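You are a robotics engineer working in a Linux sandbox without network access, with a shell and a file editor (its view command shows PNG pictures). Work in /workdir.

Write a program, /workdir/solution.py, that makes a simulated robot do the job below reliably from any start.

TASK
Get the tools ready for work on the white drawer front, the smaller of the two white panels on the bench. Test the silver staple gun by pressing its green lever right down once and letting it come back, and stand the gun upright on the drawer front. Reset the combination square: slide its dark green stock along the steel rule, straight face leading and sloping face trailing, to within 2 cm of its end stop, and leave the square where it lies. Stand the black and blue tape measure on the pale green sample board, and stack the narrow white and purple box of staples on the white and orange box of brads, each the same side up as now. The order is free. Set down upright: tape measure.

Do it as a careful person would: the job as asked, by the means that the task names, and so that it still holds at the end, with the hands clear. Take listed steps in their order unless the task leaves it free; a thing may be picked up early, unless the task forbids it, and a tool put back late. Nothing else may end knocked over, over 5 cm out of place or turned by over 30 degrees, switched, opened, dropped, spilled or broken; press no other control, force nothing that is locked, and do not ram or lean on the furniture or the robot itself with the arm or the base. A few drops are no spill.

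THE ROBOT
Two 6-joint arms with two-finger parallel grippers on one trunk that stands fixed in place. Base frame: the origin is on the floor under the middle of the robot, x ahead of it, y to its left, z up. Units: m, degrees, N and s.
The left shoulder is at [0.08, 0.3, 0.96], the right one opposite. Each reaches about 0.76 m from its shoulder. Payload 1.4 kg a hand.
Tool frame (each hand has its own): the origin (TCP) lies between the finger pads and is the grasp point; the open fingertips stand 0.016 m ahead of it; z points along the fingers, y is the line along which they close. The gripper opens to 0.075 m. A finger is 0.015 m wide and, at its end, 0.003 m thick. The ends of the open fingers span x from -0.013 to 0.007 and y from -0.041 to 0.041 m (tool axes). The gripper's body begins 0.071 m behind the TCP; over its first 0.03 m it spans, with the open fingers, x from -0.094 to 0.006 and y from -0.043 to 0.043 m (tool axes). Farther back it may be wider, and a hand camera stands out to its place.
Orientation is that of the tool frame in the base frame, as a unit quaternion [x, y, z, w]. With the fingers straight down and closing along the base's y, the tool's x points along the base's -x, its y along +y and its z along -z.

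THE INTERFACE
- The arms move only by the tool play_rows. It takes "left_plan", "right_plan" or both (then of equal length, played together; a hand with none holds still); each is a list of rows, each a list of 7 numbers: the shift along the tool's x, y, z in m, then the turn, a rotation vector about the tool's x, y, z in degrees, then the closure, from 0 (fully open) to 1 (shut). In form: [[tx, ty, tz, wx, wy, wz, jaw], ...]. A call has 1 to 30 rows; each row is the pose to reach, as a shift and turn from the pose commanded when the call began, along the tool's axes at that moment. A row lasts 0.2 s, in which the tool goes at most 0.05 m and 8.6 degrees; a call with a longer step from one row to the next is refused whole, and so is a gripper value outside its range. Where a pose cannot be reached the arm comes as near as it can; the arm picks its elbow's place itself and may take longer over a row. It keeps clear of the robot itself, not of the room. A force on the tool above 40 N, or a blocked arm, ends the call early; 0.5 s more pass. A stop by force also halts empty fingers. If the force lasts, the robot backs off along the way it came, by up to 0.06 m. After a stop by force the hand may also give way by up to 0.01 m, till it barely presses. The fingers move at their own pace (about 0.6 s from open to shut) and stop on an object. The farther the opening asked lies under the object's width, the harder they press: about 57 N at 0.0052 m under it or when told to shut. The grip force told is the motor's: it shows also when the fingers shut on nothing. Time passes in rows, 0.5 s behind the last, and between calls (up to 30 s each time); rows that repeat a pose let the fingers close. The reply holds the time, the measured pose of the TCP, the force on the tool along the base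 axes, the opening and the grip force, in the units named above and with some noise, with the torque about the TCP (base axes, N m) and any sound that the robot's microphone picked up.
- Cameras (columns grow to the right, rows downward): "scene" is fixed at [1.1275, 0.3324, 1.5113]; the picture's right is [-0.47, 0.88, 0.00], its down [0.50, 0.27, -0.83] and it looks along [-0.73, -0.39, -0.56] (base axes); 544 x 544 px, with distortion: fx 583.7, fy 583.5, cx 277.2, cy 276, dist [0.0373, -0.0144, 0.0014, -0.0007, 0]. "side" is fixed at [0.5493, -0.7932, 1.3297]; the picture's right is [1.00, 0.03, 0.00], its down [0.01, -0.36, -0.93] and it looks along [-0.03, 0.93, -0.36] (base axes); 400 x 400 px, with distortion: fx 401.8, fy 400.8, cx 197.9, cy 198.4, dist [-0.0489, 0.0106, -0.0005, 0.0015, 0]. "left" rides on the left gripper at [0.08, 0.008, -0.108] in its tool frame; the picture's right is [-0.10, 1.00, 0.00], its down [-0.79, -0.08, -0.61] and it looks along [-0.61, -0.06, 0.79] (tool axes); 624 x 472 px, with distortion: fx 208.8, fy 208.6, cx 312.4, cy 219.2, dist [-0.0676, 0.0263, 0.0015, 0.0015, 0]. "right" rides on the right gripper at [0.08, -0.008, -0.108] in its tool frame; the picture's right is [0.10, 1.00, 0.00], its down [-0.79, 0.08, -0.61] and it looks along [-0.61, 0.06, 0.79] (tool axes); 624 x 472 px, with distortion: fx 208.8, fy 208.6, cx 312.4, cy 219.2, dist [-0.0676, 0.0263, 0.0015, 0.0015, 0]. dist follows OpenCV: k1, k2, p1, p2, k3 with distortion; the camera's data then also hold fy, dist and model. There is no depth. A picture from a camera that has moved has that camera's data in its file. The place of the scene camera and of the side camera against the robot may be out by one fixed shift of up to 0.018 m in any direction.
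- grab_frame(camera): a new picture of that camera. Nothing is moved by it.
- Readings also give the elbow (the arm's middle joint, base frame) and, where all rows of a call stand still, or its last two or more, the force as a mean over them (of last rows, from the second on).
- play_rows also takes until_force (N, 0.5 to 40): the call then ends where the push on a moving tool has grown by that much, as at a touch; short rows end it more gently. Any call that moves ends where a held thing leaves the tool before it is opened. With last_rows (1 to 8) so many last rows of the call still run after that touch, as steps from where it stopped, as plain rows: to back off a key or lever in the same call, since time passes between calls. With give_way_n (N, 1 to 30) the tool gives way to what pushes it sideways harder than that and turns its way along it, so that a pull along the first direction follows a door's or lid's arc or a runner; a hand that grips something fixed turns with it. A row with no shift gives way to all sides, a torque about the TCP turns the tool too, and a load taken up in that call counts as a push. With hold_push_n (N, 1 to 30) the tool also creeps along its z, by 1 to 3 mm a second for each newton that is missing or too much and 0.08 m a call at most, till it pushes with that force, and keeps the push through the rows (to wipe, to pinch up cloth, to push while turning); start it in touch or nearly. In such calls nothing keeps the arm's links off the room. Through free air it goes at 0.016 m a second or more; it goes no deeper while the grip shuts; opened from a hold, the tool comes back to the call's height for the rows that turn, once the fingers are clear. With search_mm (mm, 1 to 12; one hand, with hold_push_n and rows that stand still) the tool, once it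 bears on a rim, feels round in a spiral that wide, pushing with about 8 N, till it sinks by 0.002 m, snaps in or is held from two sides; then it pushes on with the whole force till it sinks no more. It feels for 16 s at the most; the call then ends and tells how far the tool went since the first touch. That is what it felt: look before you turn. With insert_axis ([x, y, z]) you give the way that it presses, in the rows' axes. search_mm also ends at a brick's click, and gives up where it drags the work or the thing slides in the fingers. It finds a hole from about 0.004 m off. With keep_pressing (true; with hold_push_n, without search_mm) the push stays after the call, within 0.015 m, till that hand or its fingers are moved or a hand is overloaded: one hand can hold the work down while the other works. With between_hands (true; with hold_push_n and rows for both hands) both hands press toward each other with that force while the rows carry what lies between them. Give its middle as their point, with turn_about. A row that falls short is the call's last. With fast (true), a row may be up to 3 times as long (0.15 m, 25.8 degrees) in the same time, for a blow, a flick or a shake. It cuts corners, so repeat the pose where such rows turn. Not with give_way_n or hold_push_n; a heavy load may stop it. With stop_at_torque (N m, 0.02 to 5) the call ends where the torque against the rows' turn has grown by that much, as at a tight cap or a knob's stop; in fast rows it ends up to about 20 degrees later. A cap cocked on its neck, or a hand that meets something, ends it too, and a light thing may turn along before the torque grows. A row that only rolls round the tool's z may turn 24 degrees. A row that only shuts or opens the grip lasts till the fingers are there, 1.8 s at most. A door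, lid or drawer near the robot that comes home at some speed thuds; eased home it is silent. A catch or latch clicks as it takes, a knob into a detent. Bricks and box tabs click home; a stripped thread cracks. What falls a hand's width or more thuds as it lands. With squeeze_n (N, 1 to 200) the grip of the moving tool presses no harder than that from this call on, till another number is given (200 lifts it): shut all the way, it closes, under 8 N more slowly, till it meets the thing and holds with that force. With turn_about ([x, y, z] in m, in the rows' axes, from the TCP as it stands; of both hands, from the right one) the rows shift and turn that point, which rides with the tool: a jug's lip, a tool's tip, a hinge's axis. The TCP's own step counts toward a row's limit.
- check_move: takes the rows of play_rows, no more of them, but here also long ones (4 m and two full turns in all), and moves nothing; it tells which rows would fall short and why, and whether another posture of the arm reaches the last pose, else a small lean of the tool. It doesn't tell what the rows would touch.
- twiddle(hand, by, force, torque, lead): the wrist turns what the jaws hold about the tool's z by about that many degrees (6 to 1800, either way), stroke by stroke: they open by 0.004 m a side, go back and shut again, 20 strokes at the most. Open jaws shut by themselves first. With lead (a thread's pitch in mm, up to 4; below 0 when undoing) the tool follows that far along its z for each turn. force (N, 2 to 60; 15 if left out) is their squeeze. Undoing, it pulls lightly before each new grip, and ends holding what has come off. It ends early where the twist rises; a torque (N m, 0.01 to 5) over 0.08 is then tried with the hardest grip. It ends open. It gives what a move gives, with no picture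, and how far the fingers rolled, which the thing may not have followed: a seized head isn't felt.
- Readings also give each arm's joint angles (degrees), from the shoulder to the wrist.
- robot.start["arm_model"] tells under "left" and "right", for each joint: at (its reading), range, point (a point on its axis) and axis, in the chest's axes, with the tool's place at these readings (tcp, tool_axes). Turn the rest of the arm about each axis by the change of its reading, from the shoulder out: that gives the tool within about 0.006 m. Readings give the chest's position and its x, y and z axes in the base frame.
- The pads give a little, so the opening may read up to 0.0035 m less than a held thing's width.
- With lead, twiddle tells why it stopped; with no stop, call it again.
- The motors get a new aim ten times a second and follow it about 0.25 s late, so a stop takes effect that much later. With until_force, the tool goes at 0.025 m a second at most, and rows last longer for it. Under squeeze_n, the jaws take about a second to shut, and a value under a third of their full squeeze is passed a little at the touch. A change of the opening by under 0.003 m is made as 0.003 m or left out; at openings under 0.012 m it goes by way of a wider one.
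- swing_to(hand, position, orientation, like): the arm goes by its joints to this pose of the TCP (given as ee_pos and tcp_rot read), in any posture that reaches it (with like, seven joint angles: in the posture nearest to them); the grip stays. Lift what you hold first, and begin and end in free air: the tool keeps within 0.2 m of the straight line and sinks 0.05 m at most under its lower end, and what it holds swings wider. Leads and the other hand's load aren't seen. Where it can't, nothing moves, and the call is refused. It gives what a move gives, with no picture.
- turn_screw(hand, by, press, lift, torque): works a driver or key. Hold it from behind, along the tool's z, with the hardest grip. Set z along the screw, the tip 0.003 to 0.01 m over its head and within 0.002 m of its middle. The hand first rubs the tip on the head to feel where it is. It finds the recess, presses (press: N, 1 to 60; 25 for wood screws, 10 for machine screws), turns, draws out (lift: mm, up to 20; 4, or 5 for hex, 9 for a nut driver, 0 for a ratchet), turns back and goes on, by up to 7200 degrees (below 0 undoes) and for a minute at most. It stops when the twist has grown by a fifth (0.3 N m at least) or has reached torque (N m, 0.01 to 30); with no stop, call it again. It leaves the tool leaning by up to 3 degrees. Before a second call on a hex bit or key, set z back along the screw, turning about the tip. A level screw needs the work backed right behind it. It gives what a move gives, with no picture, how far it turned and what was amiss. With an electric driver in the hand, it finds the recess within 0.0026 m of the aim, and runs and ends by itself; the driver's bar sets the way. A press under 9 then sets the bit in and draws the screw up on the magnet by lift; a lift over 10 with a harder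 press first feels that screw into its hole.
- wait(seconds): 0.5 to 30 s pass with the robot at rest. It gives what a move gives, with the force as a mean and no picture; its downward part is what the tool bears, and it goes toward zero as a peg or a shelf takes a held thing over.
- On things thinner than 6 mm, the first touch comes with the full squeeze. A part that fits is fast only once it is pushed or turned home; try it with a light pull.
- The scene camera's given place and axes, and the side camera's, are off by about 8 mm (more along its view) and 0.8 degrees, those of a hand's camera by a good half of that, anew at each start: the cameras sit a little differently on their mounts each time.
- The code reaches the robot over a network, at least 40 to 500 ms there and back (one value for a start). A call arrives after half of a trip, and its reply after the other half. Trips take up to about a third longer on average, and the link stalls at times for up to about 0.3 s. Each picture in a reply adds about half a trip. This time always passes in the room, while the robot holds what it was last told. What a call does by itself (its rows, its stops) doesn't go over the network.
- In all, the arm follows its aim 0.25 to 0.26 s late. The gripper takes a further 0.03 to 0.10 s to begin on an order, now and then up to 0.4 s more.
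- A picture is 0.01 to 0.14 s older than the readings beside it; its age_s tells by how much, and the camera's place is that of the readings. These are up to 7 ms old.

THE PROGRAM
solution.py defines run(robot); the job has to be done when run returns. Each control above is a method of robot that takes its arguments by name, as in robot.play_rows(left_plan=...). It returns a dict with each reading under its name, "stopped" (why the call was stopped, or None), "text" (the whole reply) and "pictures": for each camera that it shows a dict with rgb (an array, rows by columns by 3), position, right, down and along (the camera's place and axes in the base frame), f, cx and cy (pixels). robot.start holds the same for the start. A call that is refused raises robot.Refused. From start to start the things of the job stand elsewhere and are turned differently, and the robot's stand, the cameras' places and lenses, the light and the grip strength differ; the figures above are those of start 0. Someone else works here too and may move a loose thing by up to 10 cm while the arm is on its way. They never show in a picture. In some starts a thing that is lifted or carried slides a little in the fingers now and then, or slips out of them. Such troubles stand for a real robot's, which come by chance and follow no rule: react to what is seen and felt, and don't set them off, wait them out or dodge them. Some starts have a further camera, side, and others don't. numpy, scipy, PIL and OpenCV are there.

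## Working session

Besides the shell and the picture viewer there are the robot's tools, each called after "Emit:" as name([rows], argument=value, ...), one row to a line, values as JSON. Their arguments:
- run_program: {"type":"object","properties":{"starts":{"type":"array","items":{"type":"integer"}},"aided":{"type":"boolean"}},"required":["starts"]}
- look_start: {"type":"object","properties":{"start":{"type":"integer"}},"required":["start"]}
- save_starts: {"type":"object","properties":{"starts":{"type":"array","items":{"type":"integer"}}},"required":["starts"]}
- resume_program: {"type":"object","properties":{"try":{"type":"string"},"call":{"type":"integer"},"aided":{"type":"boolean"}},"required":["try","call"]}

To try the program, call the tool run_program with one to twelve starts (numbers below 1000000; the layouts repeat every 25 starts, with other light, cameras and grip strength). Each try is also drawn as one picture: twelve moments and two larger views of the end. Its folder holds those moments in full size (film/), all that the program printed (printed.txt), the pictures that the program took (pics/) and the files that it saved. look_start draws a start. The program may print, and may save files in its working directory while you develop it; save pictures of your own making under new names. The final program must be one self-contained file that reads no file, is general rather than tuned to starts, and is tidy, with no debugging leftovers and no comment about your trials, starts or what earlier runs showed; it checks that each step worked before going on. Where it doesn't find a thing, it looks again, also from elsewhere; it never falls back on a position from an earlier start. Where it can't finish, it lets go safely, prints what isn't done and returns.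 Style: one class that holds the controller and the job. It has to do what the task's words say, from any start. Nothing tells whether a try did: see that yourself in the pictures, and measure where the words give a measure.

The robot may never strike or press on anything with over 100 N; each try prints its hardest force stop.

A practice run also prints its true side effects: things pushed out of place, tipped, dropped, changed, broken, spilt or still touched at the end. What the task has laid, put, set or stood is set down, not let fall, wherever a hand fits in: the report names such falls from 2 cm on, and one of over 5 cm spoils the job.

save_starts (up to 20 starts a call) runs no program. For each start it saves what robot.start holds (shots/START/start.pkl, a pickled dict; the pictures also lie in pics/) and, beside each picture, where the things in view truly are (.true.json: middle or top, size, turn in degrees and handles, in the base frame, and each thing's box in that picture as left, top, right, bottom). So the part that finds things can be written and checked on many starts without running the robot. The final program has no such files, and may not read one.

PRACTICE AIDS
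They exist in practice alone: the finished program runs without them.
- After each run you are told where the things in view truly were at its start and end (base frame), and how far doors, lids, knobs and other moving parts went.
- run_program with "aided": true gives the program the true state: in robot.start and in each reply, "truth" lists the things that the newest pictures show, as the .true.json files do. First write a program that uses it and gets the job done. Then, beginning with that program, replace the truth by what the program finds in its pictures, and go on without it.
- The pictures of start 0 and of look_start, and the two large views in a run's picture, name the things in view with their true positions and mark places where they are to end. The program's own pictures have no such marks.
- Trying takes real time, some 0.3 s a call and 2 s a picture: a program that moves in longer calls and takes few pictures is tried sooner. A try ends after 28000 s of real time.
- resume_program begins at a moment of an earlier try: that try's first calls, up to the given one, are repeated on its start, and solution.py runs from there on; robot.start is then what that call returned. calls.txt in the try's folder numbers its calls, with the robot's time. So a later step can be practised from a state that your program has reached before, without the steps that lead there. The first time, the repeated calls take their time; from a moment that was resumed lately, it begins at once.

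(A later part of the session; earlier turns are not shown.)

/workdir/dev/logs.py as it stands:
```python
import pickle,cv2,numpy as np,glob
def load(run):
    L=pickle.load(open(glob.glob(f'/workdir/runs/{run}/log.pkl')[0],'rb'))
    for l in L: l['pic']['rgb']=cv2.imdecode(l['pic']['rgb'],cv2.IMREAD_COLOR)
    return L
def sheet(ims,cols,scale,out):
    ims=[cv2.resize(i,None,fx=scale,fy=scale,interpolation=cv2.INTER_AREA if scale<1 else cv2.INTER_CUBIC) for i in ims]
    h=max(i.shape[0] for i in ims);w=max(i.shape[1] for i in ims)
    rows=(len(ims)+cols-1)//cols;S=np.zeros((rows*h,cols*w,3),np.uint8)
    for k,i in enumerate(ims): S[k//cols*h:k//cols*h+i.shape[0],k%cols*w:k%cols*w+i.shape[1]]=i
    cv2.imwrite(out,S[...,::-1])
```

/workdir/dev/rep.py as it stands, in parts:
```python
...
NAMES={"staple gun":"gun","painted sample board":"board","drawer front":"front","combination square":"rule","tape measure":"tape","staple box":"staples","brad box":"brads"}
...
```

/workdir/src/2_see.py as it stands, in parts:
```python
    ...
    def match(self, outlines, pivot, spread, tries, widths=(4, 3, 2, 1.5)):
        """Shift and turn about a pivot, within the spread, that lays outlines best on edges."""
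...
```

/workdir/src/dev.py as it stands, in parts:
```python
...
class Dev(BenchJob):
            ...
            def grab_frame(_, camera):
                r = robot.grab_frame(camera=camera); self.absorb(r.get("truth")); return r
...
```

```bash
cd /workdir; python3 - <<'E'
import json,glob
f=sorted(glob.glob('shots/0/**/*scene*.true.json',recursive=True)+glob.glob('shots/0/*scene*.true.json'))[0]
d=json.load(open(f))
for t in (d if isinstance(d,list) else d.get('things',d)):
    if 'square' in t['name']: print(t)
E
awk '/reset_square/{f=1} f' runs/017_start3/notes.txt | grep -v "look\|search" | cut -c1-220 | head -30; echo;  awk '/reset_square/{f=1} f' runs/017_start0/notes.txt | cut -c1-220 | head -16; sed -n '/def touch_down/,/def rests/p' runs/017_start0/solution.py 2>/dev/null; ls runs/017_start0
```

```text
{'name': 'square stock', 'centre': [0.559, 0.141, 0.888], 'handles': [[0.56, 0.14, 0.902]], 'moves': 'slides', 'axis': [0.0, -1.0, 0.0], 'now': 0.08, 'shut_open': [0.0, 0.18], 'box': [312, 366, 362, 439]}
{'name': 'combination square', 'centre': [0.52, 0.13, 0.881], 'size': [0.3, 0.024, 0.003], 'yaw': -90.0, 'tilt': 0, 'foot_top_z': [0.88, 0.883], 'box': [249, 346, 441, 424]}
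 304.3 reset_square
 329.8   move r z 15.4 F [ -0.  -0. -11.] err [-3.5 -4.  -2.5] defl [ 0.  -4.1 -2.  -2.4  2.6  0.8] Fz 8.9 w 0.0 [0.609, 0.041, 0.888] 0.08 t [0.57, 0.03, 0.881]
 358.3   move l z 24.7 F [-0.  -0.  -2.5] err [-0.8  0.3  1. ] defl [-0.  -0.2 -1.2 -0.2  0.6  0.2] Fz 3.6 w 0.0749 [0.609, 0.041, 0.888] 0.08 t [0.57, 0.03, 0.881]
 359.9   move l z 31.3 F [-0.1  5.  -2.5] err [6.2 3.1 7.6] defl [-1.5 -1.2 -0.9 -5.6 -2.8 -1.3] Fz 4.9 w 0.0749 [0.609, 0.041, 0.888] 0.0797 t [0.57, 0.03, 0.881]
 364.7   move l z 25.8 F [-0.1  5.  -2.5] err [-0.1 19.2  2. ] defl [-0.6 -0.5 -1.5 -1.8 -1.8 -1.1] Fz 3.2 w 0.0749 [0.609, 0.057, 0.888] 0.0641 t [0.57, 0.03, 0.881]
 366.3   move l z 33.6 F [0. 0. 0.] err [5.8 8.3 9.9] defl [ 0.6 -1.2  0.3 -0.5  1.4  0.6] Fz 1.5 w 0.0749 [0.609, 0.056, 0.888] 0.0646 t [0.57, 0.03, 0.881]
 368.7   move l z 72.1 F [0. 0. 0.] err [ 0.7  1.6 -2.2] defl [ 0.2  0.9  0.1 -0.6 -0.1  0.4] Fz -0.3 w 0.0749 [0.609, 0.056, 0.888] 0.0646 t [0.57, 0.03, 0.881]
 374.6   move r z 19.5 F [0. 0. 0.] err [-0.2  0.2  1.5] defl [-0.  -0.2  0.2  0.2 -0.2  0.1] Fz -0.3 w 0.0 [0.609, 0.056, 0.888] 0.0646 t [0.57, 0.03, 0.881]
 377.0   move r z 68.1 F [0. 0. 0.] err [-0.9 -1.5 -6.1] defl [ 0.1  0.5  1.5 -0.6 -0.5  0.2] Fz -2.8 w 0.0 [0.609, 0.056, 0.888] 0.0646 t [0.57, 0.03, 0.881]
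 398.3 survey#50 (0,) 4s fro 0.99 sto 0.85 boa 0.99 rul 0.89 gun 0.96 tap 0.93 sta 0.92  gun [1.2 6. ] boa [2.2 4.2] fro [-1.9  6.2] rul [0.2 5. ] tap [3.2 3.4] sta [2.1 3.4] bra [1.5 3.5] slide 0.0652
 398.3 reset_square
 422.0   move r z 15.7 F [ -0.  -0. -11.] err [-3.5 -2.4 -2.2] defl [ 0.1 -3.7 -1.9 -2.9  3.1  0.9] Fz 8.4 w 0.0 [0.609, 0.056, 0.888] 0.0646 t [0.57, 0.03, 0.881]
 437.6   move l z 24.9 F [-0.  -0.  -2.5] err [-4.5  1.7  0.8] defl [-0.  -0.7  0.4 -0.4  0.3 -0. ] Fz -1.3 w 0.0749 [0.609, 0.056, 0.888] 0.0646 t [0.57, 0.03, 0.881]
 439.2   move l z 30.5 F [ 0.   5.  -2.5] err [0.4 6.2 6.4] defl [-1.6 -1.2 -0.2 -4.2 -2.6 -1.5] Fz 3.1 w 0.0749 [0.609, 0.059, 0.888] 0.0619 t [0.57, 0.031, 0.881]
 443.4   move l z 34.1 F [ 0.   5.  -2.5] err [ 2.2 12.6 10. ] defl [-1.1 -1.  -1.2 -3.  -2.1 -1.3] Fz 4.0 w 0.0749 [0.609, 0.077, 0.888] 0.0444 t [0.57, 0.031, 0.881]
 445.0   move l z 34.7 F [0. 0. 0.] err [ 2.   3.9 10.7] defl [ 0.2 -0.8 -0.3  0.5  1.2  0.2] Fz 3.8 w 0.0749 [0.61, 0.076, 0.888] 0.0448 t [0.57, 0.031, 0.881]
 447.4   move l z 82.0 F [0. 0. 0.] err [ 0.1 -0.2  5.5] defl [ 0.1  0.9 -0.2  0.3 -0.2  0.2] Fz -2.5 w 0.0749 [0.609, 0.076, 0.888] 0.0447 t [0.57, 0.031, 0.881]
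 453.3   move r z 20.6 F [0. 0. 0.] err [-0.5  1.1  2.7] defl [ 0.1 -0.3  0.7 -0.5 -0.   0.4] Fz -1.4 w 0.0 [0.609, 0.076, 0.888] 0.0447 t [0.57, 0.031, 0.881]
 455.7   move r z 74.2 F [0. 0. 0.] err [-1.9  0.8  0.2] defl [ 0.3  0.6  0.8 -0.2 -0.4  0.2] Fz -1.6 w 0.0 [0.609, 0.076, 0.888] 0.0447 t [0.57, 0.031, 0.881]
 477.0 survey#60 (0,) 4s fro 0.99 sto 0.86 boa 0.99 rul 0.87 gun 0.96 tap 0.95 sta 0.92  gun [1.2 5.6] boa [2.3 4.2] fro [-1.7  5.9] rul [0.5 4. ] tap [3.2 3.1] sta [2.1 3.5] bra [1.6 3.7] slide 0.0452
 477.0 reset_square
 494.1   move r z 15.6 F [ -0.  -0. -11.] err [-4.9 -4.5 -2.2] defl [ 0.  -3.6 -2.3 -2.   2.7  0.7] Fz 11.2 w 0.0 [0.609, 0.076, 0.888] 0.0447 t [0.57, 0.031, 0.881]
 516.2   move l z 24.7 F [-0.  -0.  -2.5] err [-1.8 -0.   0.4] defl [ 0.  -0.8  0.  -0.8  0.4  0.1] Fz 3.5 w 0.0749 [0.609, 0.076, 0.888] 0.0447 t [0.57, 0.031, 0.881]
 517.9   move l z 29.5 F [ 0.   5.  -2.5] err [4.8 4.6 5.2] defl [-1.5 -0.9 -1.1 -4.4 -2.9 -1.3] Fz 2.7 w 0.0749 [0.61, 0.078, 0.888] 0.0432 t [0.57, 0.031, 0.881]
 521.1   move l z 33.8 F [ 0.   5.  -2.5] err [ 4.8 10.7  9.5] defl [-1.2 -1.1 -1.5 -3.3 -1.9 -1.1] Fz 4.0 w 0.0749 [0.61, 0.097, 0.888] 0.0242 t [0.57, 0.031, 0.881]
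 522.7   move l z 34.1 F [0. 0. 0.] err [2.9 4.9 9.8] defl [ 0.4 -1.2 -0.1  0.3  0.9  0.4] Fz -0.4 w 0.0749 [0.61, 0.097, 0.888] 0.0249 t [0.57, 0.031, 0.881]
 525.1   move l z 80.2 F [0. 0. 0.] err [ 1.3 -1.1  2.4] defl [ 0.1  0.8  0.1 -0.2 -0.1  0.1] Fz 0.8 w 0.0749 [0.609, 0.097, 0.888] 0.0249 t [0.57, 0.031, 0.881]
 531.0   move r z 20.0 F [0. 0. 0.] err [ 0.1 -0.2  2. ] defl [ 0.  -0.6  0.6 -0.4 -0.1  0.1] Fz 0.9 w 0.0 [0.609, 0.097, 0.888] 0.0249 t [0.57, 0.031, 0.881]
 533.4   move r z 75.0 F [0. 0. 0.] err [-0.1 -0.5  0.7] defl [ 0.1  0.4  1.  -0.7 -0.3  0.2] Fz 2.0 w 0.0 [0.609, 0.097, 0.888] 0.0249 t [0.57, 0.031, 0.881]
 554.9 survey#70 (0,) 4s fro 0.99 sto 0.85 boa 0.99 rul 0.87 gun 0.96 tap 0.94 sta 0.91  gun [1.1 8.9] boa [2.8 7.2] fro [-1.6  9.2] rul [0.6 7.5] tap [3.8 6.4] sta [2.7 6.3] bra [2.2 6.5] slide 0.0252

 294.7 reset_square
 302.1   look#46 rule step [ 0.2  0.7 -1.4] [ 0.2 -0.2  0.1] at [137.    0.1  52.9] | sto 0.88 fro 1.00 boa 1.00 rul 0.86 tap 0.96 
 307.9   look#47 rule step [-1.5 -0.3 -0.8] [ 0.1 -0.   0.3] at [135.1  -1.   24.9] | sto 0.82 fro 0.99 boa 1.00 rul 0.86 tap 1.00 
 310.7   move r z 15.9 F [ -0.  -0. -11.] err [-2.  -1.9 -2. ] defl [ 0.  -4.  -1.8 -3.3  3.4  1. ] Fz 11.1 w 0.0 [0.559, 0.141, 0.888] 0.08 t [0.52, 0.13, 0.881]
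 314.2   look#48 stock step [-0.1  0.2 -1.1] [-0.  -0.   0.1] at [ 5.8 -1.5 64.7] | sto 0.84 fro 0.96 rul 0.98 
 316.9   look#49 stock step [ 0.3  0.1 -1. ] [ 0.1  0.  -0. ] at [ 6.5 -2.3 31. ] | sto 0.83 rul 1.00 
 330.1   move l z 24.8 F [-0.  -0.  -2.5] err [-0.4 -0.3 -0.6] defl [-0.  -0.6 -0.8  0.1  0.3  0.1] Fz 3.5 w 0.075 [0.559, 0.141, 0.888] 0.08 t [0.52, 0.13, 0.881]
 331.9   move l z 24.7 F [ 0.1  5.  -2.5] err [-0.1  3.1 -0.7] defl [-1.7 -0.7 -1.1 -2.4 -3.4 -1.3] Fz 4.0 w 0.075 [0.559, 0.141, 0.888] 0.0794 t [0.52, 0.13, 0.881]
 336.0   move l z 24.1 F [ 0.1  5.  -2.5] err [ 0.4 -4.7 -1.4] defl [-2.1 -0.3 -1.4 -1.8 -4.7 -1.9] Fz 4.1 w 0.075 [0.559, 0.208, 0.888] 0.0125 t [0.52, 0.13, 0.881]
 337.8   move l z 24.5 F [0. 0. 0.] err [-0.5 -0.2 -0.9] defl [ 0.3 -0.9  0.3 -0.2 -0.8  0.1] Fz -2.1 w 0.075 [0.559, 0.209, 0.888] 0.0123 t [0.52, 0.13, 0.881]
 340.3   move l z 80.0 F [0. 0. 0.] err [-0.3  1.  -5.6] defl [ 0.2  1.1  0.2 -0.  -0.4  0.4] Fz -3.2 w 0.075 [0.559, 0.209, 0.888] 0.0123 t [0.52, 0.13, 0.881]
 345.8   move r z 19.9 F [0. 0. 0.] err [-1.1  0.6  1.8] defl [ 0.1 -0.5  0.4 -0.1  0.3  0.2] Fz -1.3 w 0.0 [0.559, 0.209, 0.888] 0.0123 t [0.52, 0.13, 0.881]
 348.3   move r z 69.4 F [0. 0. 0.] err [-0.5  0.  -6. ] defl [ 0.1  0.8  1.4 -0.9 -0.3  0.3] Fz -1.1 w 0.0 [0.559, 0.209, 0.888] 0.0123 t [0.52, 0.13, 0.881]
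 372.1   search brads 0.50 False
 372.1   search brads 0.50 False
 372.1 survey#50 (0,) 4s sto 0.88 fro 1.00 boa 1.00 rul 0.85 gun 0.85 tap 0.77 sta 0.82  gun [ 5.2 -0.5] boa [ 3.3 -1.7] fro [ 1.7 -3.3] rul [ 4.9 -1.2] tap [ 4.9 -2.2] sta [ 3.3 -1.1] bra [ 3.  -1.1] slide 0.0123
calls.txt
film
film.png
log.pkl
notes.txt
pics
printed.txt
solution.py
```

```bash
cd /workdir; echo == 29; grep -v "  move\|  press\|  grip" runs/019_start29/notes.txt | cut -c1-250 | head -24; echo == 41;  awk '/stack_boxes/{f=1} f' runs/019_start41/notes.txt | cut -c1-230 | head -42
```

```text
== 29
  27.3 survey#0 (0,) 8s gun 0.98 sto 0.82 fro 1.00 sta 0.80 bra 0.95 tap 0.89 boa 0.99 rul 0.88  gun [ 7.9 -3.2] boa [ 4.7 -2.1] fro [ 1.5 -1.3] rul [ 4.1 -1.3] tap [ 5.3 -2.6] sta [ 3.6 -0.8] bra [ 4.8 -1.7] slide 0.0801
  27.3 test_gun
  39.4   look#6 gun step [-0.6  1.4 -3. ] [-0.  -0.   0.2] at [ 79.5 -19.4 147.1] | gun 1.00 fro 1.00 bra 1.00 boa 1.00 
  41.5   look#7 gun step [ 1.5  0.2 -0.4] [ 0.3 -0.1 -0.3] at [ 81.4 -11.2 128.5] | gun 1.00 fro 1.00 bra 1.00 boa 1.00 
  47.1   look#8 gun step [ 0.4  0.4 -0.3] [ 0.1 -0.1 -0.1] at [ 80.4  -2.  101. ] | gun 1.00 fro 1.00 bra 1.00 boa 1.00 
  62.0 TEXT ['heard: thud']
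  96.2 survey#9 (0,) 2s gun 0.94 sto 0.82 fro 1.00 sta 0.81 bra 0.95 tap 0.91 boa 0.99 rul 0.88  gun [ 6.5 -4.5] boa [ 4.1 -3.3] fro [ 1.6 -2.6] rul [ 4.  -2.4] tap [ 4.8 -4.2] sta [ 3.5 -2. ] bra [ 4. -3.] slide 0.0805
  96.2 stand_gun
 103.8   look#15 gun step [ 1.   0.5 -1.2] [ 0.1 -0.  -0.3] at [ -8.7 -55.5 107.4] | gun 0.88 bra 0.92 
 106.6   look#16 gun step [-1.6 -0.4  0.2] [0.1 0.1 0.4] at [-13.2 -32.1  99. ] | gun 0.98 bra 0.86 
 109.5   look#17 gun step [-0.4 -1.1 -0.2] [-0.   0.   0.5] at [-17.   16.3  91.1] | gun 0.65 
 126.1 JUMP tape measure [-142. -108. -897.] yaw 129.0 tilt 90 R [0.708, -0.091, 0.974] L [0.325, 0.302, 1.105]
 126.1 TEXT ['heard: thud, thud']
 151.4   search tape 0.50 True
 151.4   search tape 0.50 True
 151.4 survey#18 (0,) 4s sto 0.85 fro 0.99 sta 0.81 bra 0.95 tap 0.63 boa 1.00 rul 0.88 gun 0.96  gun [ 5.2 -4.2] boa [ 4.5 -2.9] fro [ 2.1 -2.9] rul [ 4.7 -3. ] tap [248.7 276.2] sta [ 4.3 -2.7] bra [ 4.6 -2.6] slide 0.0804
 151.4 stand_tape
 151.4 transfer tape board right tilt -53 open 0.07 h 0.044 turn -35 lift 0.036
 159.1   look#24 tape step [-2.2 -0.7  5.2] [ 0.2 -1.4 -0. ] at [51.3 -0.2 89.2] | sto 0.80 fro 1.00 sta 0.80 tap 0.05 rul 0.83 gun 0.95 {'tape'}
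 159.1 FAILED the tape isn't where it was
 185.2   search tape 0.50 True
 185.2   search tape 0.50 True
 185.2 survey#25 (0,) 4s sto 0.85 fro 0.99 sta 0.81 bra 0.96 tap 0.58 boa 0.99 rul 0.88 gun 0.96  gun [ 5.2 -4.9] boa [ 4.4 -2.7] fro [ 1.9 -2.8] rul [ 4.7 -2.8] tap [251.1 277.4] sta [ 4.3 -2.5] bra [ 4.5 -2.3] slide 0.0805
 185.2 stand_tape
== 41
 220.2 stack_boxes
 220.2 transfer staples brads right tilt 30 open 0.057 h 0.024 turn -11 lift 0.045
 228.9   look#35 staples step [-2.   2.1 -2.7] [-0.4  0.5 -0.4] at [-39.   -2.2  49.8] | sta 0.98 sto 0.83 rul 0.78 
 231.2   look#36 staples step [ 0.1 -0.7  0.1] [0.1 0.  0. ] at [-22.3  -5.5  27.5] | sta 0.98 sto 0.82 rul 0.67 
 233.2 JUMP combination square [ 3. 14.  0.] yaw 0.0 tilt 0 R [0.489, 0.057, 0.904] L [0.319, 0.301, 1.104]
 239.6 JUMP combination square [-3.  8.  0.] yaw 0.0 tilt 0 R [0.485, 0.067, 0.904] L [0.319, 0.301, 1.104]
 242.8   look#37 staples step [-3.1  0.2  1.3] [-0.4 -0.3  2.4] at [-1.2 -5.5 25.6] | sta 0.89 sto 0.40 rul 0.56 
 255.8   grip r z 25.5 F [0. 0. 0.] err [0.9 2.5 1.6] defl [-1.  -1.4 -1.8 -1.6  1.1  0.1] Fz 3.1 w 0.0397 [0.479, 0.069, 0.893] 97.0 t0 
 257.2   move r z 26.4 F [0. 0. 2.] err [-3.8  5.4 -3.1] defl [-0.7 -0.7 -1.1 -0.8 -0.2 -0.2] Fz 1.1 w 0.0397 [0.474, 0.074, 0.893] 98.0 t1 
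 259.9   move r z 46.0 F [0. 0. 2.] err [-12.8   3.1 -24.5] defl [ 0.   2.  -1.   1.4 -0.9 -0.1] Fz -4.1 w 0.0397 [0.462, 0.071, 0.911] 99.0 t3 
 264.5   move r z 53.6 F [0. 0. 2.] err [-13.2   4.7 -16.8] defl [ 0.2  0.9  0.2 -0.3 -1.3  0.5] Fz -1.8 w 0.0397 [0.426, -0.115, 0.921] 93.0 t5 
 264.5   look#38 brads step [-5.6 -4.3 -0.7] [-0.3 -0.1  0.1] at [-96.8  -2.7  52.9] | boa 1.00 rul 0.79 
 267.0 JUMP brad box [ -6. -69.   0.] yaw -1.0 tilt 0 R [0.419, -0.195, 0.939] L [0.319, 0.301, 1.104]
 267.0   move r z 57.0 F [0. 0. 2.] err [-11.4   8.3 -13.4] defl [ 0.2  1.3 -0.3 -0.2 -0.6  0.2] Fz -2.7 w 0.0397 [0.419, -0.198, 0.925] 90.0 t4 
 267.0   look#39 brads step [ 0.5 -0.   0.1] [0.4 0.1 0.1] at [-12.1 -11.3  57.1] | boa 1.00 tap 0.74 
 268.5   move r z 56.5 F [0. 0. 2.] err [-10.7   8.8 -10.9] defl [ 0.  -0.2 -0.3  0.1 -0.3 -0.1] Fz 0.2 w 0.0397 [0.42, -0.198, 0.924] 90.0 t4 
 279.4   move r z 58.6 F [0. 0. 2.] err [ 0.2 -0.3 -0.9] defl [ 0.1 -0.1 -0.4  0.4 -1.  -0.1] Fz 0.4 w 0.0397 [0.43, -0.207, 0.926] 89.0 t0 
 280.8   move r z 54.8 F [0. 0. 0.] err [ 0.3 -0.3  1.3] defl [ 0.  -0.7 -1.1  1.   0.4 -0.1] Fz 4.9 w 0.0397 [0.431, -0.207, 0.923] 89.0 t0 
 282.4 JUMP staple box [  0.   3. -13.] yaw 0.0 tilt 22 R [0.43, -0.203, 0.934] L [0.318, 0.301, 1.104]
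 282.4   grip r z 52.9 F [0. 0. 0.] err [-0.3 -0.6 -0.6] defl [ 0.  -0.8 -0.6  0.5  0.4 -0.1] Fz 2.0 w 0.0565 [0.431, -0.204, 0.91] 89.0 t22 
 307.5   search staples 0.66 False
 307.5   search brads 0.50 False
 307.5   search stock 0.50 True
 307.5   search staples 0.65 False
 307.5   search brads 0.50 False
 307.5 survey#40 (0,) 7s fro 0.99 sto 0.85 bra 0.23 boa 0.97 rul 0.76 gun 0.98 tap 0.86 sta 0.60 {'brads'} gun [5.2 1.6] boa [6.1 2.2] fro [2.6 3.9] rul [  3.3 -22.4] tap [ 6.2 -0. ] sta [ 1.2 -2.6] bra [15.9 69.2] slide 0.0519
 334.0   search staples 0.62 True
 334.0   search brads 0.50 True
 334.0   search staples 0.60 False
 334.0   search brads 0.50 False
 334.0 survey#46 (14,) 7s fro 1.00 sto 0.80 bra 0.29 boa 0.99 rul 0.76 gun 0.97 tap 0.88 sta 0.55  gun [5.3 2. ] boa [6.3 2.2] fro [2.7 3.9] rul [  3.5 -23.1] tap [ 6.8 -0.1] sta [-0.4  2.6] bra [17.7 63.7] slide 0.0507
 334.0 stack_boxes
 334.0 transfer staples brads right tilt 0 open 0.07 h 0.021 turn -1 lift 0.015
 344.5   look#52 staples step [-1.2  1.3 -1.2] [-0.3  0.4  0.1] at [-3.1  0.6 80.4] | fro 1.00 bra 0.18 boa 1.00 tap 0.72 sta 0.36 {'brads'}
 346.4   look#53 staples step [-1.1  0.3 -0.3] [-0.2  0.1 -0.2] at [-0.8  0.1 52.5] | bra 0.22 boa 1.00 tap 0.71 sta 0.35 {'brads'}
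 354.8   look#54 staples step [-1.9 -1.1 -0.5] [-0.1 -0.1 -0.9] at [ 0.6 -1.4 19.2] | bra 0.20 boa 1.00 tap 0.77 sta 0.29 {'brads'}
 357.8 JUMP staple box [-7.  4.  0.] yaw 12.0 tilt 21 R [0.421, -0.197, 0.931] L [0.322, 0.3, 1.105]
 357.8   grip r z 49.9 F [0. 0. 0.] err [ 0.9 -0.4 -1.2] defl [-0.2  0.4  0.2 -0.6  0.2  0.2] Fz -0.3 w 0.0394 [0.424, -0.2, 0.91] 101.0 t21 
 359.2   move r z 53.1 F [0. 0. 2.] err [-0.3  0.2 -0.8] defl [ 0.   1.1  0.7 -0.3 -0.3  0.2] Fz -3.5 w 0.0394 [0.423, -0.2, 0.913] 101.0 t22 
 360.6   move r z 65.4 F [0. 0. 2.] err [-0.3  0.2  0.5] defl [-0.   1.2  0.8 -0.4 -0.2  0.3] Fz -3.7 w 0.0394 [0.423, -0.199, 0.926] 101.0 t22 
 361.8   move r z 67.5 F [0. 0. 2.] err [-0.9  0.6  2.6] defl [ 0.3 -0.1  0.4  0.1 -0.3  0.3] Fz -3.3 w 0.0394 [0.43, -0.209, 0.928] 100.0 t22 
 361.8   look#55 brads step [-1.7 -0.3 -0.2] [0.  0.  0.2] at [-9.2 -3.8 67.4] | boa 1.00 tap 0.73 {'brads'}
```

```bash
cd /workdir/dev; sed -n '/stand_gun/,/survey/p' ../runs/019_start29/notes.txt | cut -c1-220 | head -8; python3 - <<'E'
from rep import *
A=load('019_start29');B=load('019_start41')
ims=[A[i]['pic']['rgb'] for i in (10,15,17)]+[B[i]['pic']['rgb'] for i in (35,36,37)]
sheet(ims,3,0.85,'/workdir/view/a.png')
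for L in (A,B): print({k:(t['centre'],t.get('yaw')) for k,t in L[5]['truth'].items() if k in NAMES})
E
```

```text
  96.2 stand_gun
 103.8   look#15 gun step [ 1.   0.5 -1.2] [ 0.1 -0.  -0.3] at [ -8.7 -55.5 107.4] | gun 0.88 bra 0.92 
 106.6   look#16 gun step [-1.6 -0.4  0.2] [0.1 0.1 0.4] at [-13.2 -32.1  99. ] | gun 0.98 bra 0.86 
 109.5   look#17 gun step [-0.4 -1.1 -0.2] [-0.   0.   0.5] at [-17.   16.3  91.1] | gun 0.65 
 112.9   grip r z 104.6 F [0. 0. 0.] err [-0.3  0.3 -0.6] defl [-0.1 -0.6  0.5 -0.3  0.1  0.2] Fz 0.8 w 0.0077 [0.581, -0.197, 0.942] -91.0 t0 -0.0
 122.2   grip r z 105.3 F [0. 0. 0.] err [ 0.2 -1.3  3.9] defl [-0.2 -1.1 -0.4  0.5  0.  -0.1] Fz 0.4 w 0.0357 [0.74, -0.098, 0.941] -89.0 t0 -0.0
 126.1 JUMP tape measure [-142. -108. -897.] yaw 129.0 tilt 90 R [0.708, -0.091, 0.974] L [0.325, 0.302, 1.105]
 126.1 TEXT ['heard: thud, thud']
{'staple gun': ([0.58, -0.2, 0.942], -90.0), 'drawer front': ([0.75, -0.05, 0.889], -90.0), 'tape measure': ([0.48, -0.14, 0.913], -90.0), 'painted sample board': ([0.58, -0.235, 0.886], -90.0), 'staple box': ([0.506, 0.1, 0.892], -52.0), 'brad box': ([0.48, -0.26, 0.895], -90.0), 'combination square': ([0.57, 0.03, 0.881], -90.0)}
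{'staple gun': ([0.53, -0.15, 0.942], -90.0), 'drawer front': ([0.7, 0.0, 0.889], -90.0), 'tape measure': ([0.43, -0.09, 0.913], -90.0), 'painted sample board': ([0.53, -0.185, 0.886], -90.0), 'staple box': ([0.477, 0.063, 0.892], 101.0), 'brad box': ([0.43, -0.21, 0.895], -90.0), 'combination square': ([0.52, 0.08, 0.881], -90.0)}
```

View /workdir/view/a.png

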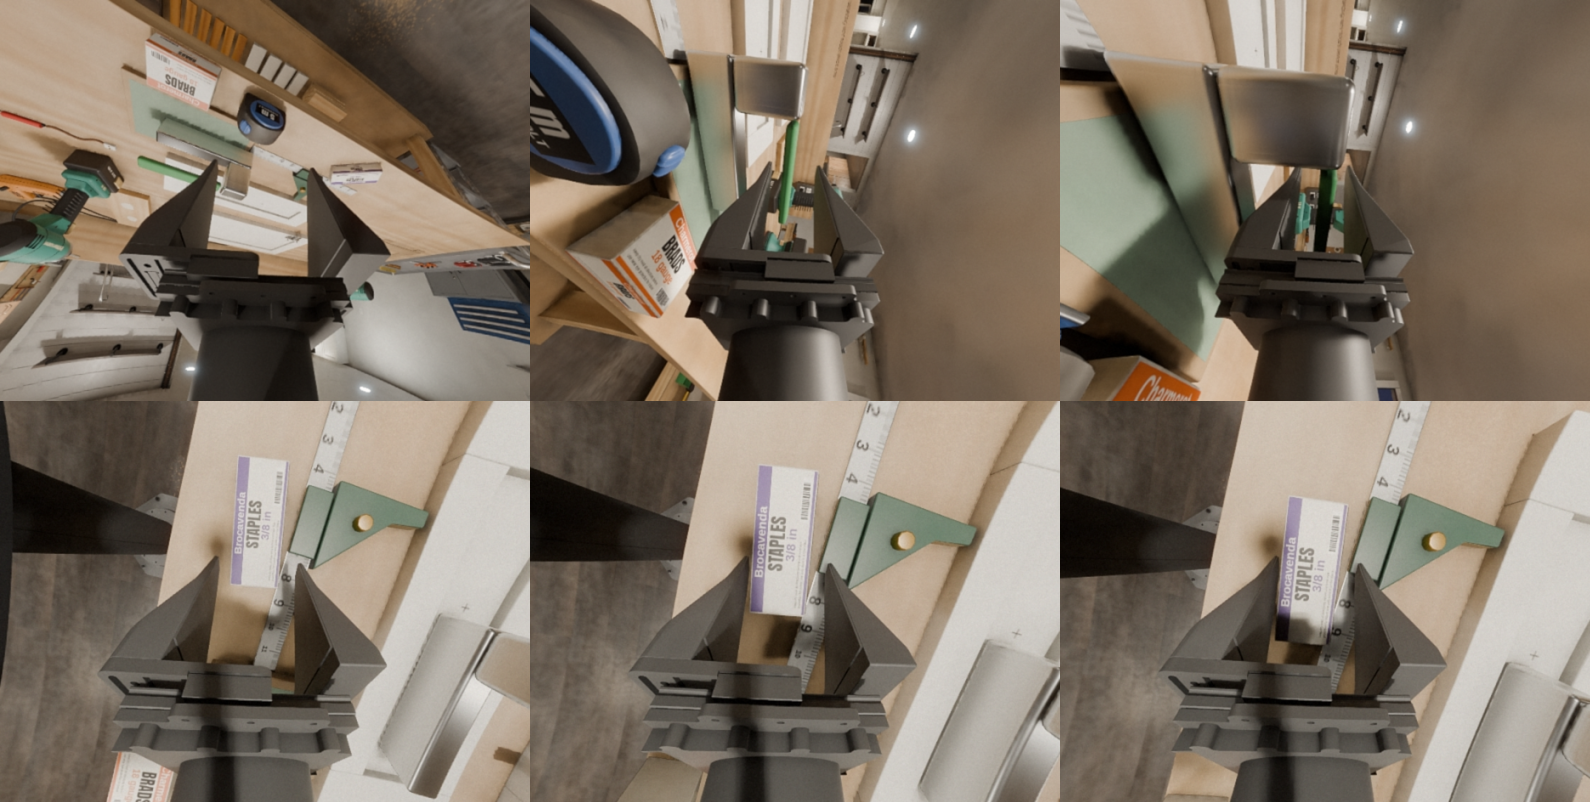

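```bash
cd /workdir; ls runs/019_start29/film | head -20; grep -n "" runs/019_start29/calls.txt | awk '$0 ~ /1[012][0-9]\./' | cut -c1-150 | head -30; grep -n "stand_gun" -A7 runs/019_start41/notes.txt | cut -c1-200 | head -9
```

```text
00_0s.png
01_24s.png
02_59s.png
03_104s.png
04_134s.png
05_172s.png
06_216s.png
07_270s.png
08_336s.png
09_472s.png
10_586s.png
11_715s.png
54:54 103.8 s play_rows
55:55 104.0 s grab_frame
56:56 106.6 s play_rows
57:57 106.8 s grab_frame
58:58 109.5 s play_rows
59:59 109.7 s grab_frame
60:60 111.2 s play_rows
61:61 112.9 s play_rows
62:62 119.6 s play_rows
63:63 122.2 s play_rows
64:64 126.1 s play_rows
18:  99.8 stand_gun
19- 107.6   look#15 gun step [ 2.  -0.1 -1.2] [ 0.2 -0.  -0.2] at [ -7.8 -56.8 109.1] | gun 0.89 fro 0.98 bra 0.92 
20- 110.2   look#16 gun step [-1.6 -1.1  0.6] [0.  0.1 0.6] at [-14.9 -34.2 100.2] | gun 0.97 bra 0.89 
21- 112.9   look#17 gun step [ 0.4 -1.8  0.9] [ 0.  -0.1  0.3] at [-17.4  15.6  94.3] | gun 0.74 
22- 119.1   grip r z 105.8 F [0. 0. 0.] err [-1.2  0.4  0.8] defl [-0.1  0.   0.1  0.2  0.2 -0. ] Fz -0.2 w 0.0078 [0.53, -0.146, 0.942] -90.0 t0 -0.0
23- 127.3   grip r z 105.4 F [0. 0. 0.] err [-1.4  0.1  2.6] defl [-0.2 -1.  -0.1  0.9 -0.1  0.3] Fz 2.0 w 0.0357 [0.69, -0.048, 0.941] -90.0 t0 -0.0
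24- 154.0   search tape 0.50 True
25- 154.0 survey#18 (0,) 3s sta 0.89 fro 1.00 sto 0.84 bra 0.92 tap 0.80 boa 0.99 rul 0.90 gun 0.97  gun [4.7 4.6] boa [6.3 4.3] fro [2.  6.7] rul [2.5 4.4] tap [5.7 2.8] sta [2.3 3.5] bra [6.7 2.6] s
```

```bash
cd /workdir; cp solution.py /tmp/solution_019.py; cat > solution.py <<'E'
def run(robot):
    for c in ("scene", "side", "left"):
        try:
            r = robot.grab_frame(camera=c)
            print([(t["name"], t["centre"], t.get("tilt")) for t in r["truth"] if "tape" in t["name"]])
        except Exception as e: print(e)
    print(r["text"][:0], robot.start["right_joint angles"], robot.start["right_elbow"])
E
python3 - <<'E'
import sys;sys.path.insert(0,'dev')
from logs import *
L=load('019_start41')
for i in (5,17,23): print(L[i]['truth']['tape measure'])
E
```

```text
{'name': 'tape measure', 'centre': [0.43, -0.09, 0.913], 'size': [0.072, 0.032, 0.067], 'yaw': -90.0, 'tilt': 1, 'foot_top_z': [0.88, 0.947]}
{'name': 'tape measure', 'centre': [0.43, -0.09, 0.913], 'size': [0.072, 0.032, 0.067], 'yaw': -90.0, 'tilt': 1, 'foot_top_z': [0.88, 0.947]}
{'name': 'tape measure', 'centre': [0.425, -0.09, 0.913], 'size': [0.072, 0.032, 0.067], 'yaw': -95.0, 'tilt': 1, 'foot_top_z': [0.88, 0.947]}
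```

Emit:
resume_program(try="019_start29", call=63, aided=true)

```text
start 29: the program ran to its end; ended at 123 s after 3 calls; force stops 0; side effects: none; picture: runs/020_start29/film.png
truly, at the start (base frame, m): staple gun lever middle [0.58, -0.225, 0.985], turned to -0.0 degrees (shut 0.0, open 18.0); staple gun middle [0.58, -0.2, 0.942], turned -90.0 degrees; drawer front middle [0.75, -0.05, 0.889], turned -90.0 degrees; tape measure middle [0.48, -0.14, 0.913], turned -90.0 degrees; painted sample board middle [0.58, -0.235, 0.886], turned -90.0 degrees; square stock middle [0.609, 0.041, 0.888], slid to 0.08 (shut 0.0, open 0.18); staple box middle [0.506, 0.1, 0.892], turned -52.0 degrees; brad box middle [0.48, -0.26, 0.895], turned -90.0 degrees; combination square middle [0.57, 0.03, 0.881], turned -90.0 degrees; lamp lead connector middle [0.725, -0.395, 0.884], turned -90.0 degrees; lamp lead middle [0.73, -0.455, 0.883]; lamp lead splice middle [0.73, -0.53, 0.883], turned -90.0 degrees; lamp lead middle [0.73, -0.605, 0.883]
truly, at the end (base frame, m): staple gun lever middle [0.741, -0.123, 0.984], turned to -0.0 degrees (shut 0.0, open 18.0); staple gun middle [0.74, -0.098, 0.941], turned -89.0 degrees; drawer front middle [0.75, -0.05, 0.889], turned -90.0 degrees; tape measure middle [0.48, -0.14, 0.913], turned -90.0 degrees; painted sample board middle [0.58, -0.234, 0.886], turned -90.0 degrees; square stock middle [0.609, 0.041, 0.888], slid to 0.08 (shut 0.0, open 0.18); staple box middle [0.506, 0.1, 0.892], turned -52.0 degrees; brad box middle [0.48, -0.26, 0.895], turned -90.0 degrees; third hinge screw middle [0.935, -0.137, 0.914], slid to 0.0 (shut 0.0, open 0.012); fourth hinge screw middle [0.935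, -0.183, 0.902], slid to 0.012 (shut 0.0, open 0.012); combination square middle [0.57, 0.03, 0.881], turned -90.0 degrees; impact driver battery left release key middle [0.852, -0.387, 0.906], turned to -0.0 degrees (shut 0.0, open 8.0); lamp lead connector middle [0.725, -0.395, 0.884], turned -90.0 degrees; cabinet door middle [1.065, 0.04, 0.897], turned -90.0 degrees; impact driver middle [0.821, -0.432, 1.023], turned 10.0 degrees; impact driver trigger middle [0.859, -0.425, 1.04], slid to -0.0 (shut 0.0, open 0.008)
truly, parts that move: staple gun lever turns from 0 (shut) to 18 (open) degrees: -0 at the start, -0 to 18 on the way, -0 at the end; square stock slides from 0 (shut) to 180 (open) mm: 80 at the start, 80 to 80 on the way, 80 at the end; impact driver direction switch turns from -24 (shut) to 24 (open) degrees: -24 at the start, -24 to -24 on the way, -24 at the end; impact driver trigger slides from 0 (shut) to 8 (open) mm: -0 at the start, -0 to -0 on the way, -0 at the end; impact driver battery left release key turns from 0 (shut) to 8 (open) degrees: -0 at the start, -0 to -0 on the way, -0 at the end; fourth hinge screw slides from 0 (shut) to 12 (open) mm: 12 at the start, 12 to 12 on the way, 12 at the end; third hinge screw slides from 0 (shut) to 12 (open) mm: 0 at the start, 0 to 0 on the way, 0 at the end
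[('tape measure', [0.48, -0.14, 0.913], 1)]
[('tape measure', [0.48, -0.14, 0.913], 1)]
[('tape measure', [0.48, -0.14, 0.913], 1)]
 [15.6, 64.3, 0.0, 60.1, -33.0, 99.9, 91.1] [0.3079, -0.2299, 1.0751]
```

```bash
cd /workdir; ls runs/020_start29/pics; python3 - <<'E'
import cv2,glob,sys
sys.path.insert(0,'dev')
from logs import sheet
ims=[cv2.imread(f)[...,::-1] for f in sorted(glob.glob('runs/020_start29/pics/*.png'))]
out=[]
for im in ims:
    h,w=im.shape[:2]
    out.append(cv2.resize(im[:h//2,w//4:3*w//4] if w==624 else im[h//4:3*h//4,w//8:5*w//8] if w==544 else im[h//4:3*h//4,w//4:3*w//4],(600,500),interpolation=cv2.INTER_CUBIC))
sheet(out,3,1,'view/a.png')
E
```

```text
081_scene.json
081_scene.png
082_side.json
082_side.png
083_left.json
083_left.png
```

View /workdir/view/a.png

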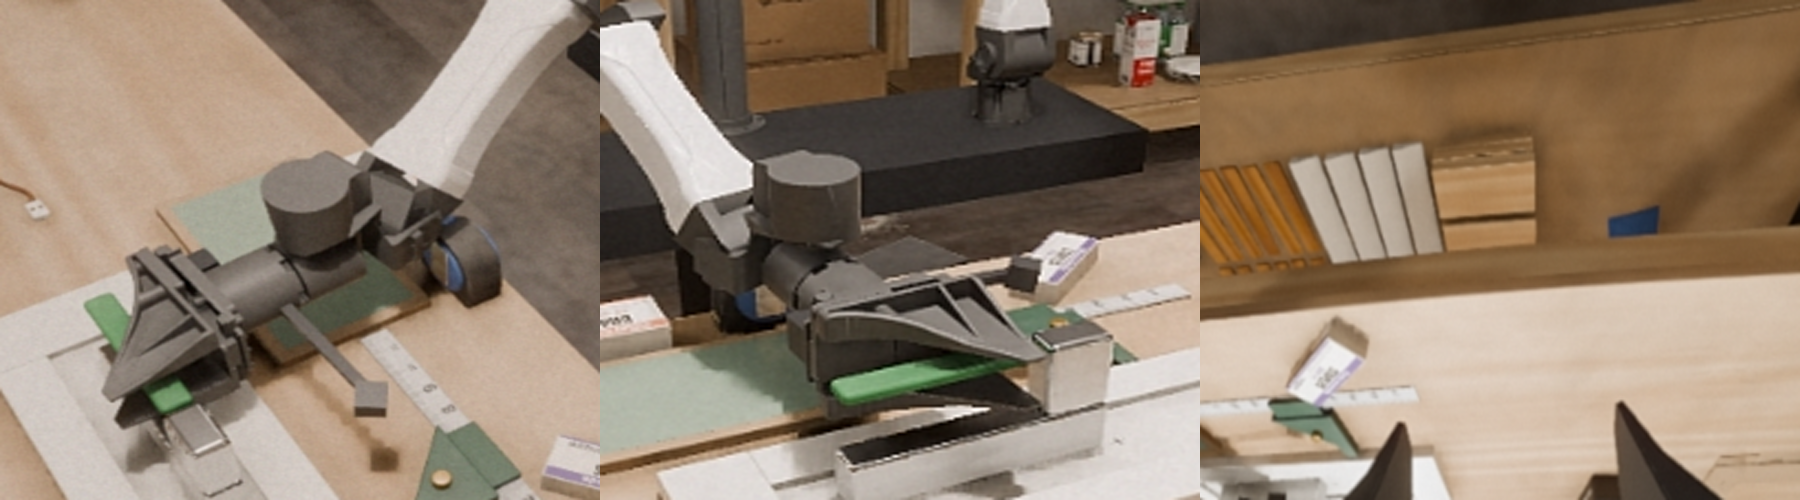

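```bash
cd /workdir; awk '/stand_tape/{f=1} /stack_boxes/{f=0} f' runs/019_start41/notes.txt | cut -c1-230 | head -22; echo; awk '/stack_boxes/{f=1} /reset_sq/{f=0} f' runs/019_start43/notes.txt | cut -c1-200 | head -16
```

```text
 154.0 stand_tape
 154.0 transfer tape board right tilt -22 open 0.07 h 0.035 turn -26 lift 0.042
 161.1   look#24 tape step [ 0.1 -0.3 -0.6] [-0.1 -0.3  0.5] at [26.7  1.3 97.2] | sta 0.90 tap 0.67 boa 1.00 rul 0.88 gun 1.00 
 163.2   look#25 tape step [0.2 0.3 0.4] [-0.  -0.1  0.1] at [15.5  0.7 67.7] | sta 0.90 tap 0.56 boa 1.00 rul 0.89 
 165.2   look#26 tape step [-3.8 -0.7 -0.2] [ 0.1 -0.1 -0.5] at [-3.  -0.9 36.2] | sta 0.84 tap 0.79 boa 1.00 rul 0.89 
 171.7   grip r z 34.9 F [0. 0. 0.] err [-0.7  1.6 -0.4] defl [ 0.   0.3 -0.   0.   0.1  0. ] Fz -0.5 w 0.0316 [0.424, -0.09, 0.913] -94.0 t1 
 173.1   move r z 40.8 F [0.  0.  2.5] err [-1.2  1.3  1.9] defl [-0.1  0.9  0.5  0.8 -0.5 -0.4] Fz -2.8 w 0.0316 [0.424, -0.09, 0.919] -94.0 t0 
 175.1   move r z 75.3 F [0.  0.  2.5] err [-0.7  1.  -1.5] defl [-0.1  1.6  1.2 -0.  -0.4 -0.3] Fz -4.9 w 0.0316 [0.424, -0.09, 0.953] -94.0 t0 
 177.4   move r z 85.1 F [0.  0.  2.5] err [-1.3  3.4  8.3] defl [ 0.4 -0.8  1.3 -0.   0.2 -0.1] Fz 0.0 w 0.0313 [0.498, -0.148, 0.926] -111.0 t0 
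 177.4   look#27 board step [-2.5 -0.8  0. ] [-0.   0.2  0.4] at [-32.5 -33.5  85. ] | fro 0.81 bra 1.00 boa 0.95 gun 1.00 
 179.7   move r z 85.6 F [0.  0.  2.5] err [-0.9  4.6  8.7] defl [ 0.5 -0.4  0.5  0.6  0.3 -0.3] Fz -0.5 w 0.0313 [0.53, -0.176, 0.926] -119.0 t1 
 179.7   look#28 board step [-0.6 -0.2 -0.5] [-0.   0.  -0.1] at [-4.9 -1.2 85. ] | sta 0.93 fro 1.00 bra 1.00 boa 1.00 rul 0.83 
 182.0   move r z 84.8 F [0.  0.  2.5] err [-3.1  4.6 25.8] defl [ 0.5 -1.  -0.7  2.   0.2  0.3] Fz 7.8 w 0.0313 [0.53, -0.176, 0.926] -119.0 t1 
 193.3   move r z 82.9 F [0.  0.  2.5] err [ 0.2  4.1 31.9] defl [ 0.5 -3.8 -2.8  3.4  2.   1.3] Fz 16.1 w 0.0313 [0.533, -0.176, 0.925] -120.0 t1 
 194.9   move r z 82.3 F [0. 0. 0.] err [ 0.   4.  37.3] defl [ 0.4 -5.3 -3.3  3.   2.3  1.4] Fz 17.4 w 0.0313 [0.533, -0.176, 0.926] -120.0 t1 
 196.7   grip r z 27.3 F [0. 0. 0.] err [ -1.8  -2.5 -17.7] defl [ 0.5 -0.5 -0.1  0.6  0.4  0.7] Fz -0.9 w 0.0702 [0.534, -0.176, 0.925] -120.0 t1 
 220.2 survey#29 (0,) 2s sta 0.88 fro 0.99 sto 0.83 bra 0.91 boa 0.99 rul 0.90 gun 0.97 tap 0.84  gun [3.8 2.5] boa [5.  2.7] fro [1.2 4.3] rul [2. 3.] tap [5.2 0.8] sta [1.7 2. ] bra [4.8 1.8] slide 0.0811

 255.8 stack_boxes
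 255.8 transfer staples None left tilt 15 open 0.057 h 0.020 turn 1 lift 0.015
 263.7   look#35 staples step [ 1.3 -2.1 -1.3] [ 0.3  0.  -0.1] at [-17.2  -1.7  84.3] | fro 0.99 sta 0.84 sto 0.74 bra 0.92 boa 1.00 rul 0.95 gun 0.99 tap 0.71 
 266.4   look#36 staples step [ 0.3 -0.1 -1. ] [ 0.1 -0.   0.3] at [-11.2  -0.2  52.4] | sta 0.80 sto 0.75 bra 0.36 boa 0.75 rul 0.99 gun 0.99 
 279.7   look#37 staples step [-0.3 -0.2  0.7] [-0.   0.   0.2] at [-4.   0.4 26.2] | sta 0.75 sto 0.81 bra 0.32 boa 0.70 rul 1.00 gun 1.00 
 294.2   grip l z 23.7 F [0. 0. 0.] err [ 1.8 -0.6  3.7] defl [ 0.3 -2.1 -1.3  1.9  2.  -0.5] Fz 5.8 w 0.0394 [0.479, 0.075, 0.893] -92.0 t0 
 295.9   move l z 24.3 F [0. 0. 2.] err [ 1.8 -0.8 -3.4] defl [ 0.4 -1.5  0.3  0.8  2.1 -0.3] Fz 1.5 w 0.0394 [0.48, 0.074, 0.893] -92.0 t0 
 297.7   move l z 25.6 F [0. 0. 2.] err [  2.2  -3.6 -13.1] defl [ 0.3 -0.4  0.3  0.2  1.2 -0.2] Fz -2.3 w 0.0394 [0.48, 0.071, 0.893] -92.0 t1 
 299.7   move l z 26.1 F [0. 0. 2.] err [ -0.6  -5.7 -12.6] defl [ 0.4 -1.3  1.9 -0.6 -0.   0.4] Fz -2.8 w 0.0394 [0.454, 0.014, 0.894] -92.0 t2 
 301.4   move l z 25.9 F [0. 0. 2.] err [  0.5  -6.3 -12.8] defl [ 0.3 -0.5  0.4  0.2  0.3  0.1] Fz 0.0 w 0.0394 [0.446, -0.01, 0.894] -91.0 t2 
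 302.9   move l z 25.8 F [0. 0. 2.] err [ 0.4 -6.3 -9.8] defl [ 0.2 -0.  -0.6  0.9  0.5  0. ] Fz 1.9 w 0.0394 [0.446, -0.01, 0.894] -91.0 t2 
 315.3   move l z 26.0 F [0. 0. 2.] err [-0.5  0.2 -1.6] defl [-0.1  0.9  0.8 -0.2  0.3  0.1] Fz 0.0 w 0.0394 [0.444, -0.004, 0.893] -90.0 t1 
 317.1   move l z 24.9 F [0. 0. 0.] err [-1.5  0.   3.3] defl [-0.1 -0.2  0.1  0.1  0.2  0. ] Fz 1.5 w 0.0394 [0.444, -0.004, 0.893] -90.0 t0 
 319.1   grip l z 24.9 F [0. 0. 0.] err [-1.6  0.   3.3] defl [-0.1 -0.2  0.1  0.1  0.2  0. ] Fz 1.0 w 0.0566 [0.444, -0.004, 0.892] -90.0 t0 
 326.9 transfer staples brads right tilt -15 open 0.07 h 0.020 turn -0 lift 0.045
 331.8   look#38 staples step [-2.6  0.3 -2.1] [-0.1 -0.1  0.2] at [17.8  0.9 86.6] | fro 1.00 sto 0.82 rul 1.00 sta 0.80 
```

```bash
cd /workdir; cat > dev/slips.py <<'E'
import re,glob,sys
for f in sorted(sum((glob.glob(f'/workdir/runs/{p}*/notes.txt') for p in sys.argv[1:]),[])):
    ref=None;stage='';out=[]
    for l in open(f):
        m=re.match(r'\s*([\d.]+) (test_gun|stand_gun|stand_tape|stack_boxes|reset_square)',l)
        if m: stage=m[2];ref=None
        if 'JUMP' in l: out.append(stage[:9]+' '+re.sub(r'\s+',' ',l.split(' R ')[0]))
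        m=re.match(r'\s*([\d.]+)\s+(grip|move) (\w) z ([\d.-]+) .* w ([\d.]+) \[([\d., -]+)\] ([\d.-]+) t(\d*)',l)
        if not m or stage not in('stand_tape','stack_boxes','stand_gun'): continue
        z=float(m[6].split(',')[2])*1000-880-float(m[4])
        if m[2]=='grip':
            if ref is not None and abs(z-ref)>8 and stage=='stand_gun': out.append(f'{stage} {m[1]} {z-ref:.0f}')
            ref=z if ref is None else None
        elif ref is not None and (abs(z-ref)>5 or int(m[8] or 0)>6):
            out.append(f'SLIP {stage} t={m[1]} dz {z-ref:.0f} tilt {m[8]} w {m[5]}');ref=z
    print(f.split('/')[-2],' | '.join(out[:6]))
E
python3 dev/slips.py 017 018 019; ls runs/016_start1; head -c 1500 runs/016_start1/printed.txt
```

```text
017_start0   0.0 JUMP lamp lead [ 0. -150. 0.] yaw 0 tilt None |   2.1 JUMP lamp lead [ 0. 150. 0.] yaw 0 tilt None |   2.1 JUMP lamp lead [ 0. -150. 0.] yaw 0 tilt None |   4.0 JUMP lamp lead [ 0. 150. 0.] yaw 0 tilt None |   4.0 JUMP lamp lead [ 0. -150. 0.] yaw 0 tilt None |   6.2 JUMP lamp lead [ 0. 150. 0.] yaw 0 tilt None
017_start3   0.0 JUMP lamp lead [ 0. -150. 0.] yaw 0 tilt None |   2.1 JUMP lamp lead [ 0. 150. 0.] yaw 0 tilt None |   2.1 JUMP lamp lead [ 0. -150. 0.] yaw 0 tilt None |   4.1 JUMP lamp lead [ 0. 150. 0.] yaw 0 tilt None |   4.1 JUMP lamp lead [ 0. -150. 0.] yaw 0 tilt None |   6.2 JUMP lamp lead [ 0. 150. 0.] yaw 0 tilt None
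017_start4 test_gun  69.3 JUMP staple gun [15. 7. 1.] yaw -5.0 tilt 3 | test_gun  74.1 JUMP staple gun [7. 0. 1.] yaw 1.0 tilt 11 | test_gun  75.9 JUMP staple gun [-9. 1. -2.] yaw -1.0 tilt 0
017_start8 
019_start28 
019_start29 stand_gun  126.1 JUMP tape measure [-142. -108. -897.] yaw 129.0 tilt 90
019_start30 
019_start32 SLIP stack_boxes t=257.3 dz 0 tilt 7 w 0.0409 | SLIP stack_boxes t=272.5 dz 0 tilt 7 w 0.0409 | SLIP stack_boxes t=274.0 dz 0 tilt 7 w 0.0409
019_start34 
019_start41 SLIP stand_tape t=177.4 dz -37 tilt 0 w 0.0313 | stack_box  233.2 JUMP combination square [ 3. 14. 0.] yaw 0.0 tilt 0 | stack_box  239.6 JUMP combination square [-3. 8. 0.] yaw 0.0 tilt 0 | stack_box  267.0 JUMP brad box [ -6. -69. 0.] yaw -1.0 tilt 0 | stack_box  282.4 JUMP staple box [ 0. 3. -13.] yaw 0.0 tilt 22 | stack_box  357.8 JUMP staple box [-7. 4. 0.] yaw 12.0 tilt 21
019_start42 
019_start43 
calls.txt
film
film.png
log.pkl
notes.txt
pics
printed.txt
solution.py
tape right 0.8 tilt -22.0 0.07 0.035 turn -15.0 
staples right 0.6 tilt -8.0 0.07 0.021 turn -19.0 
```

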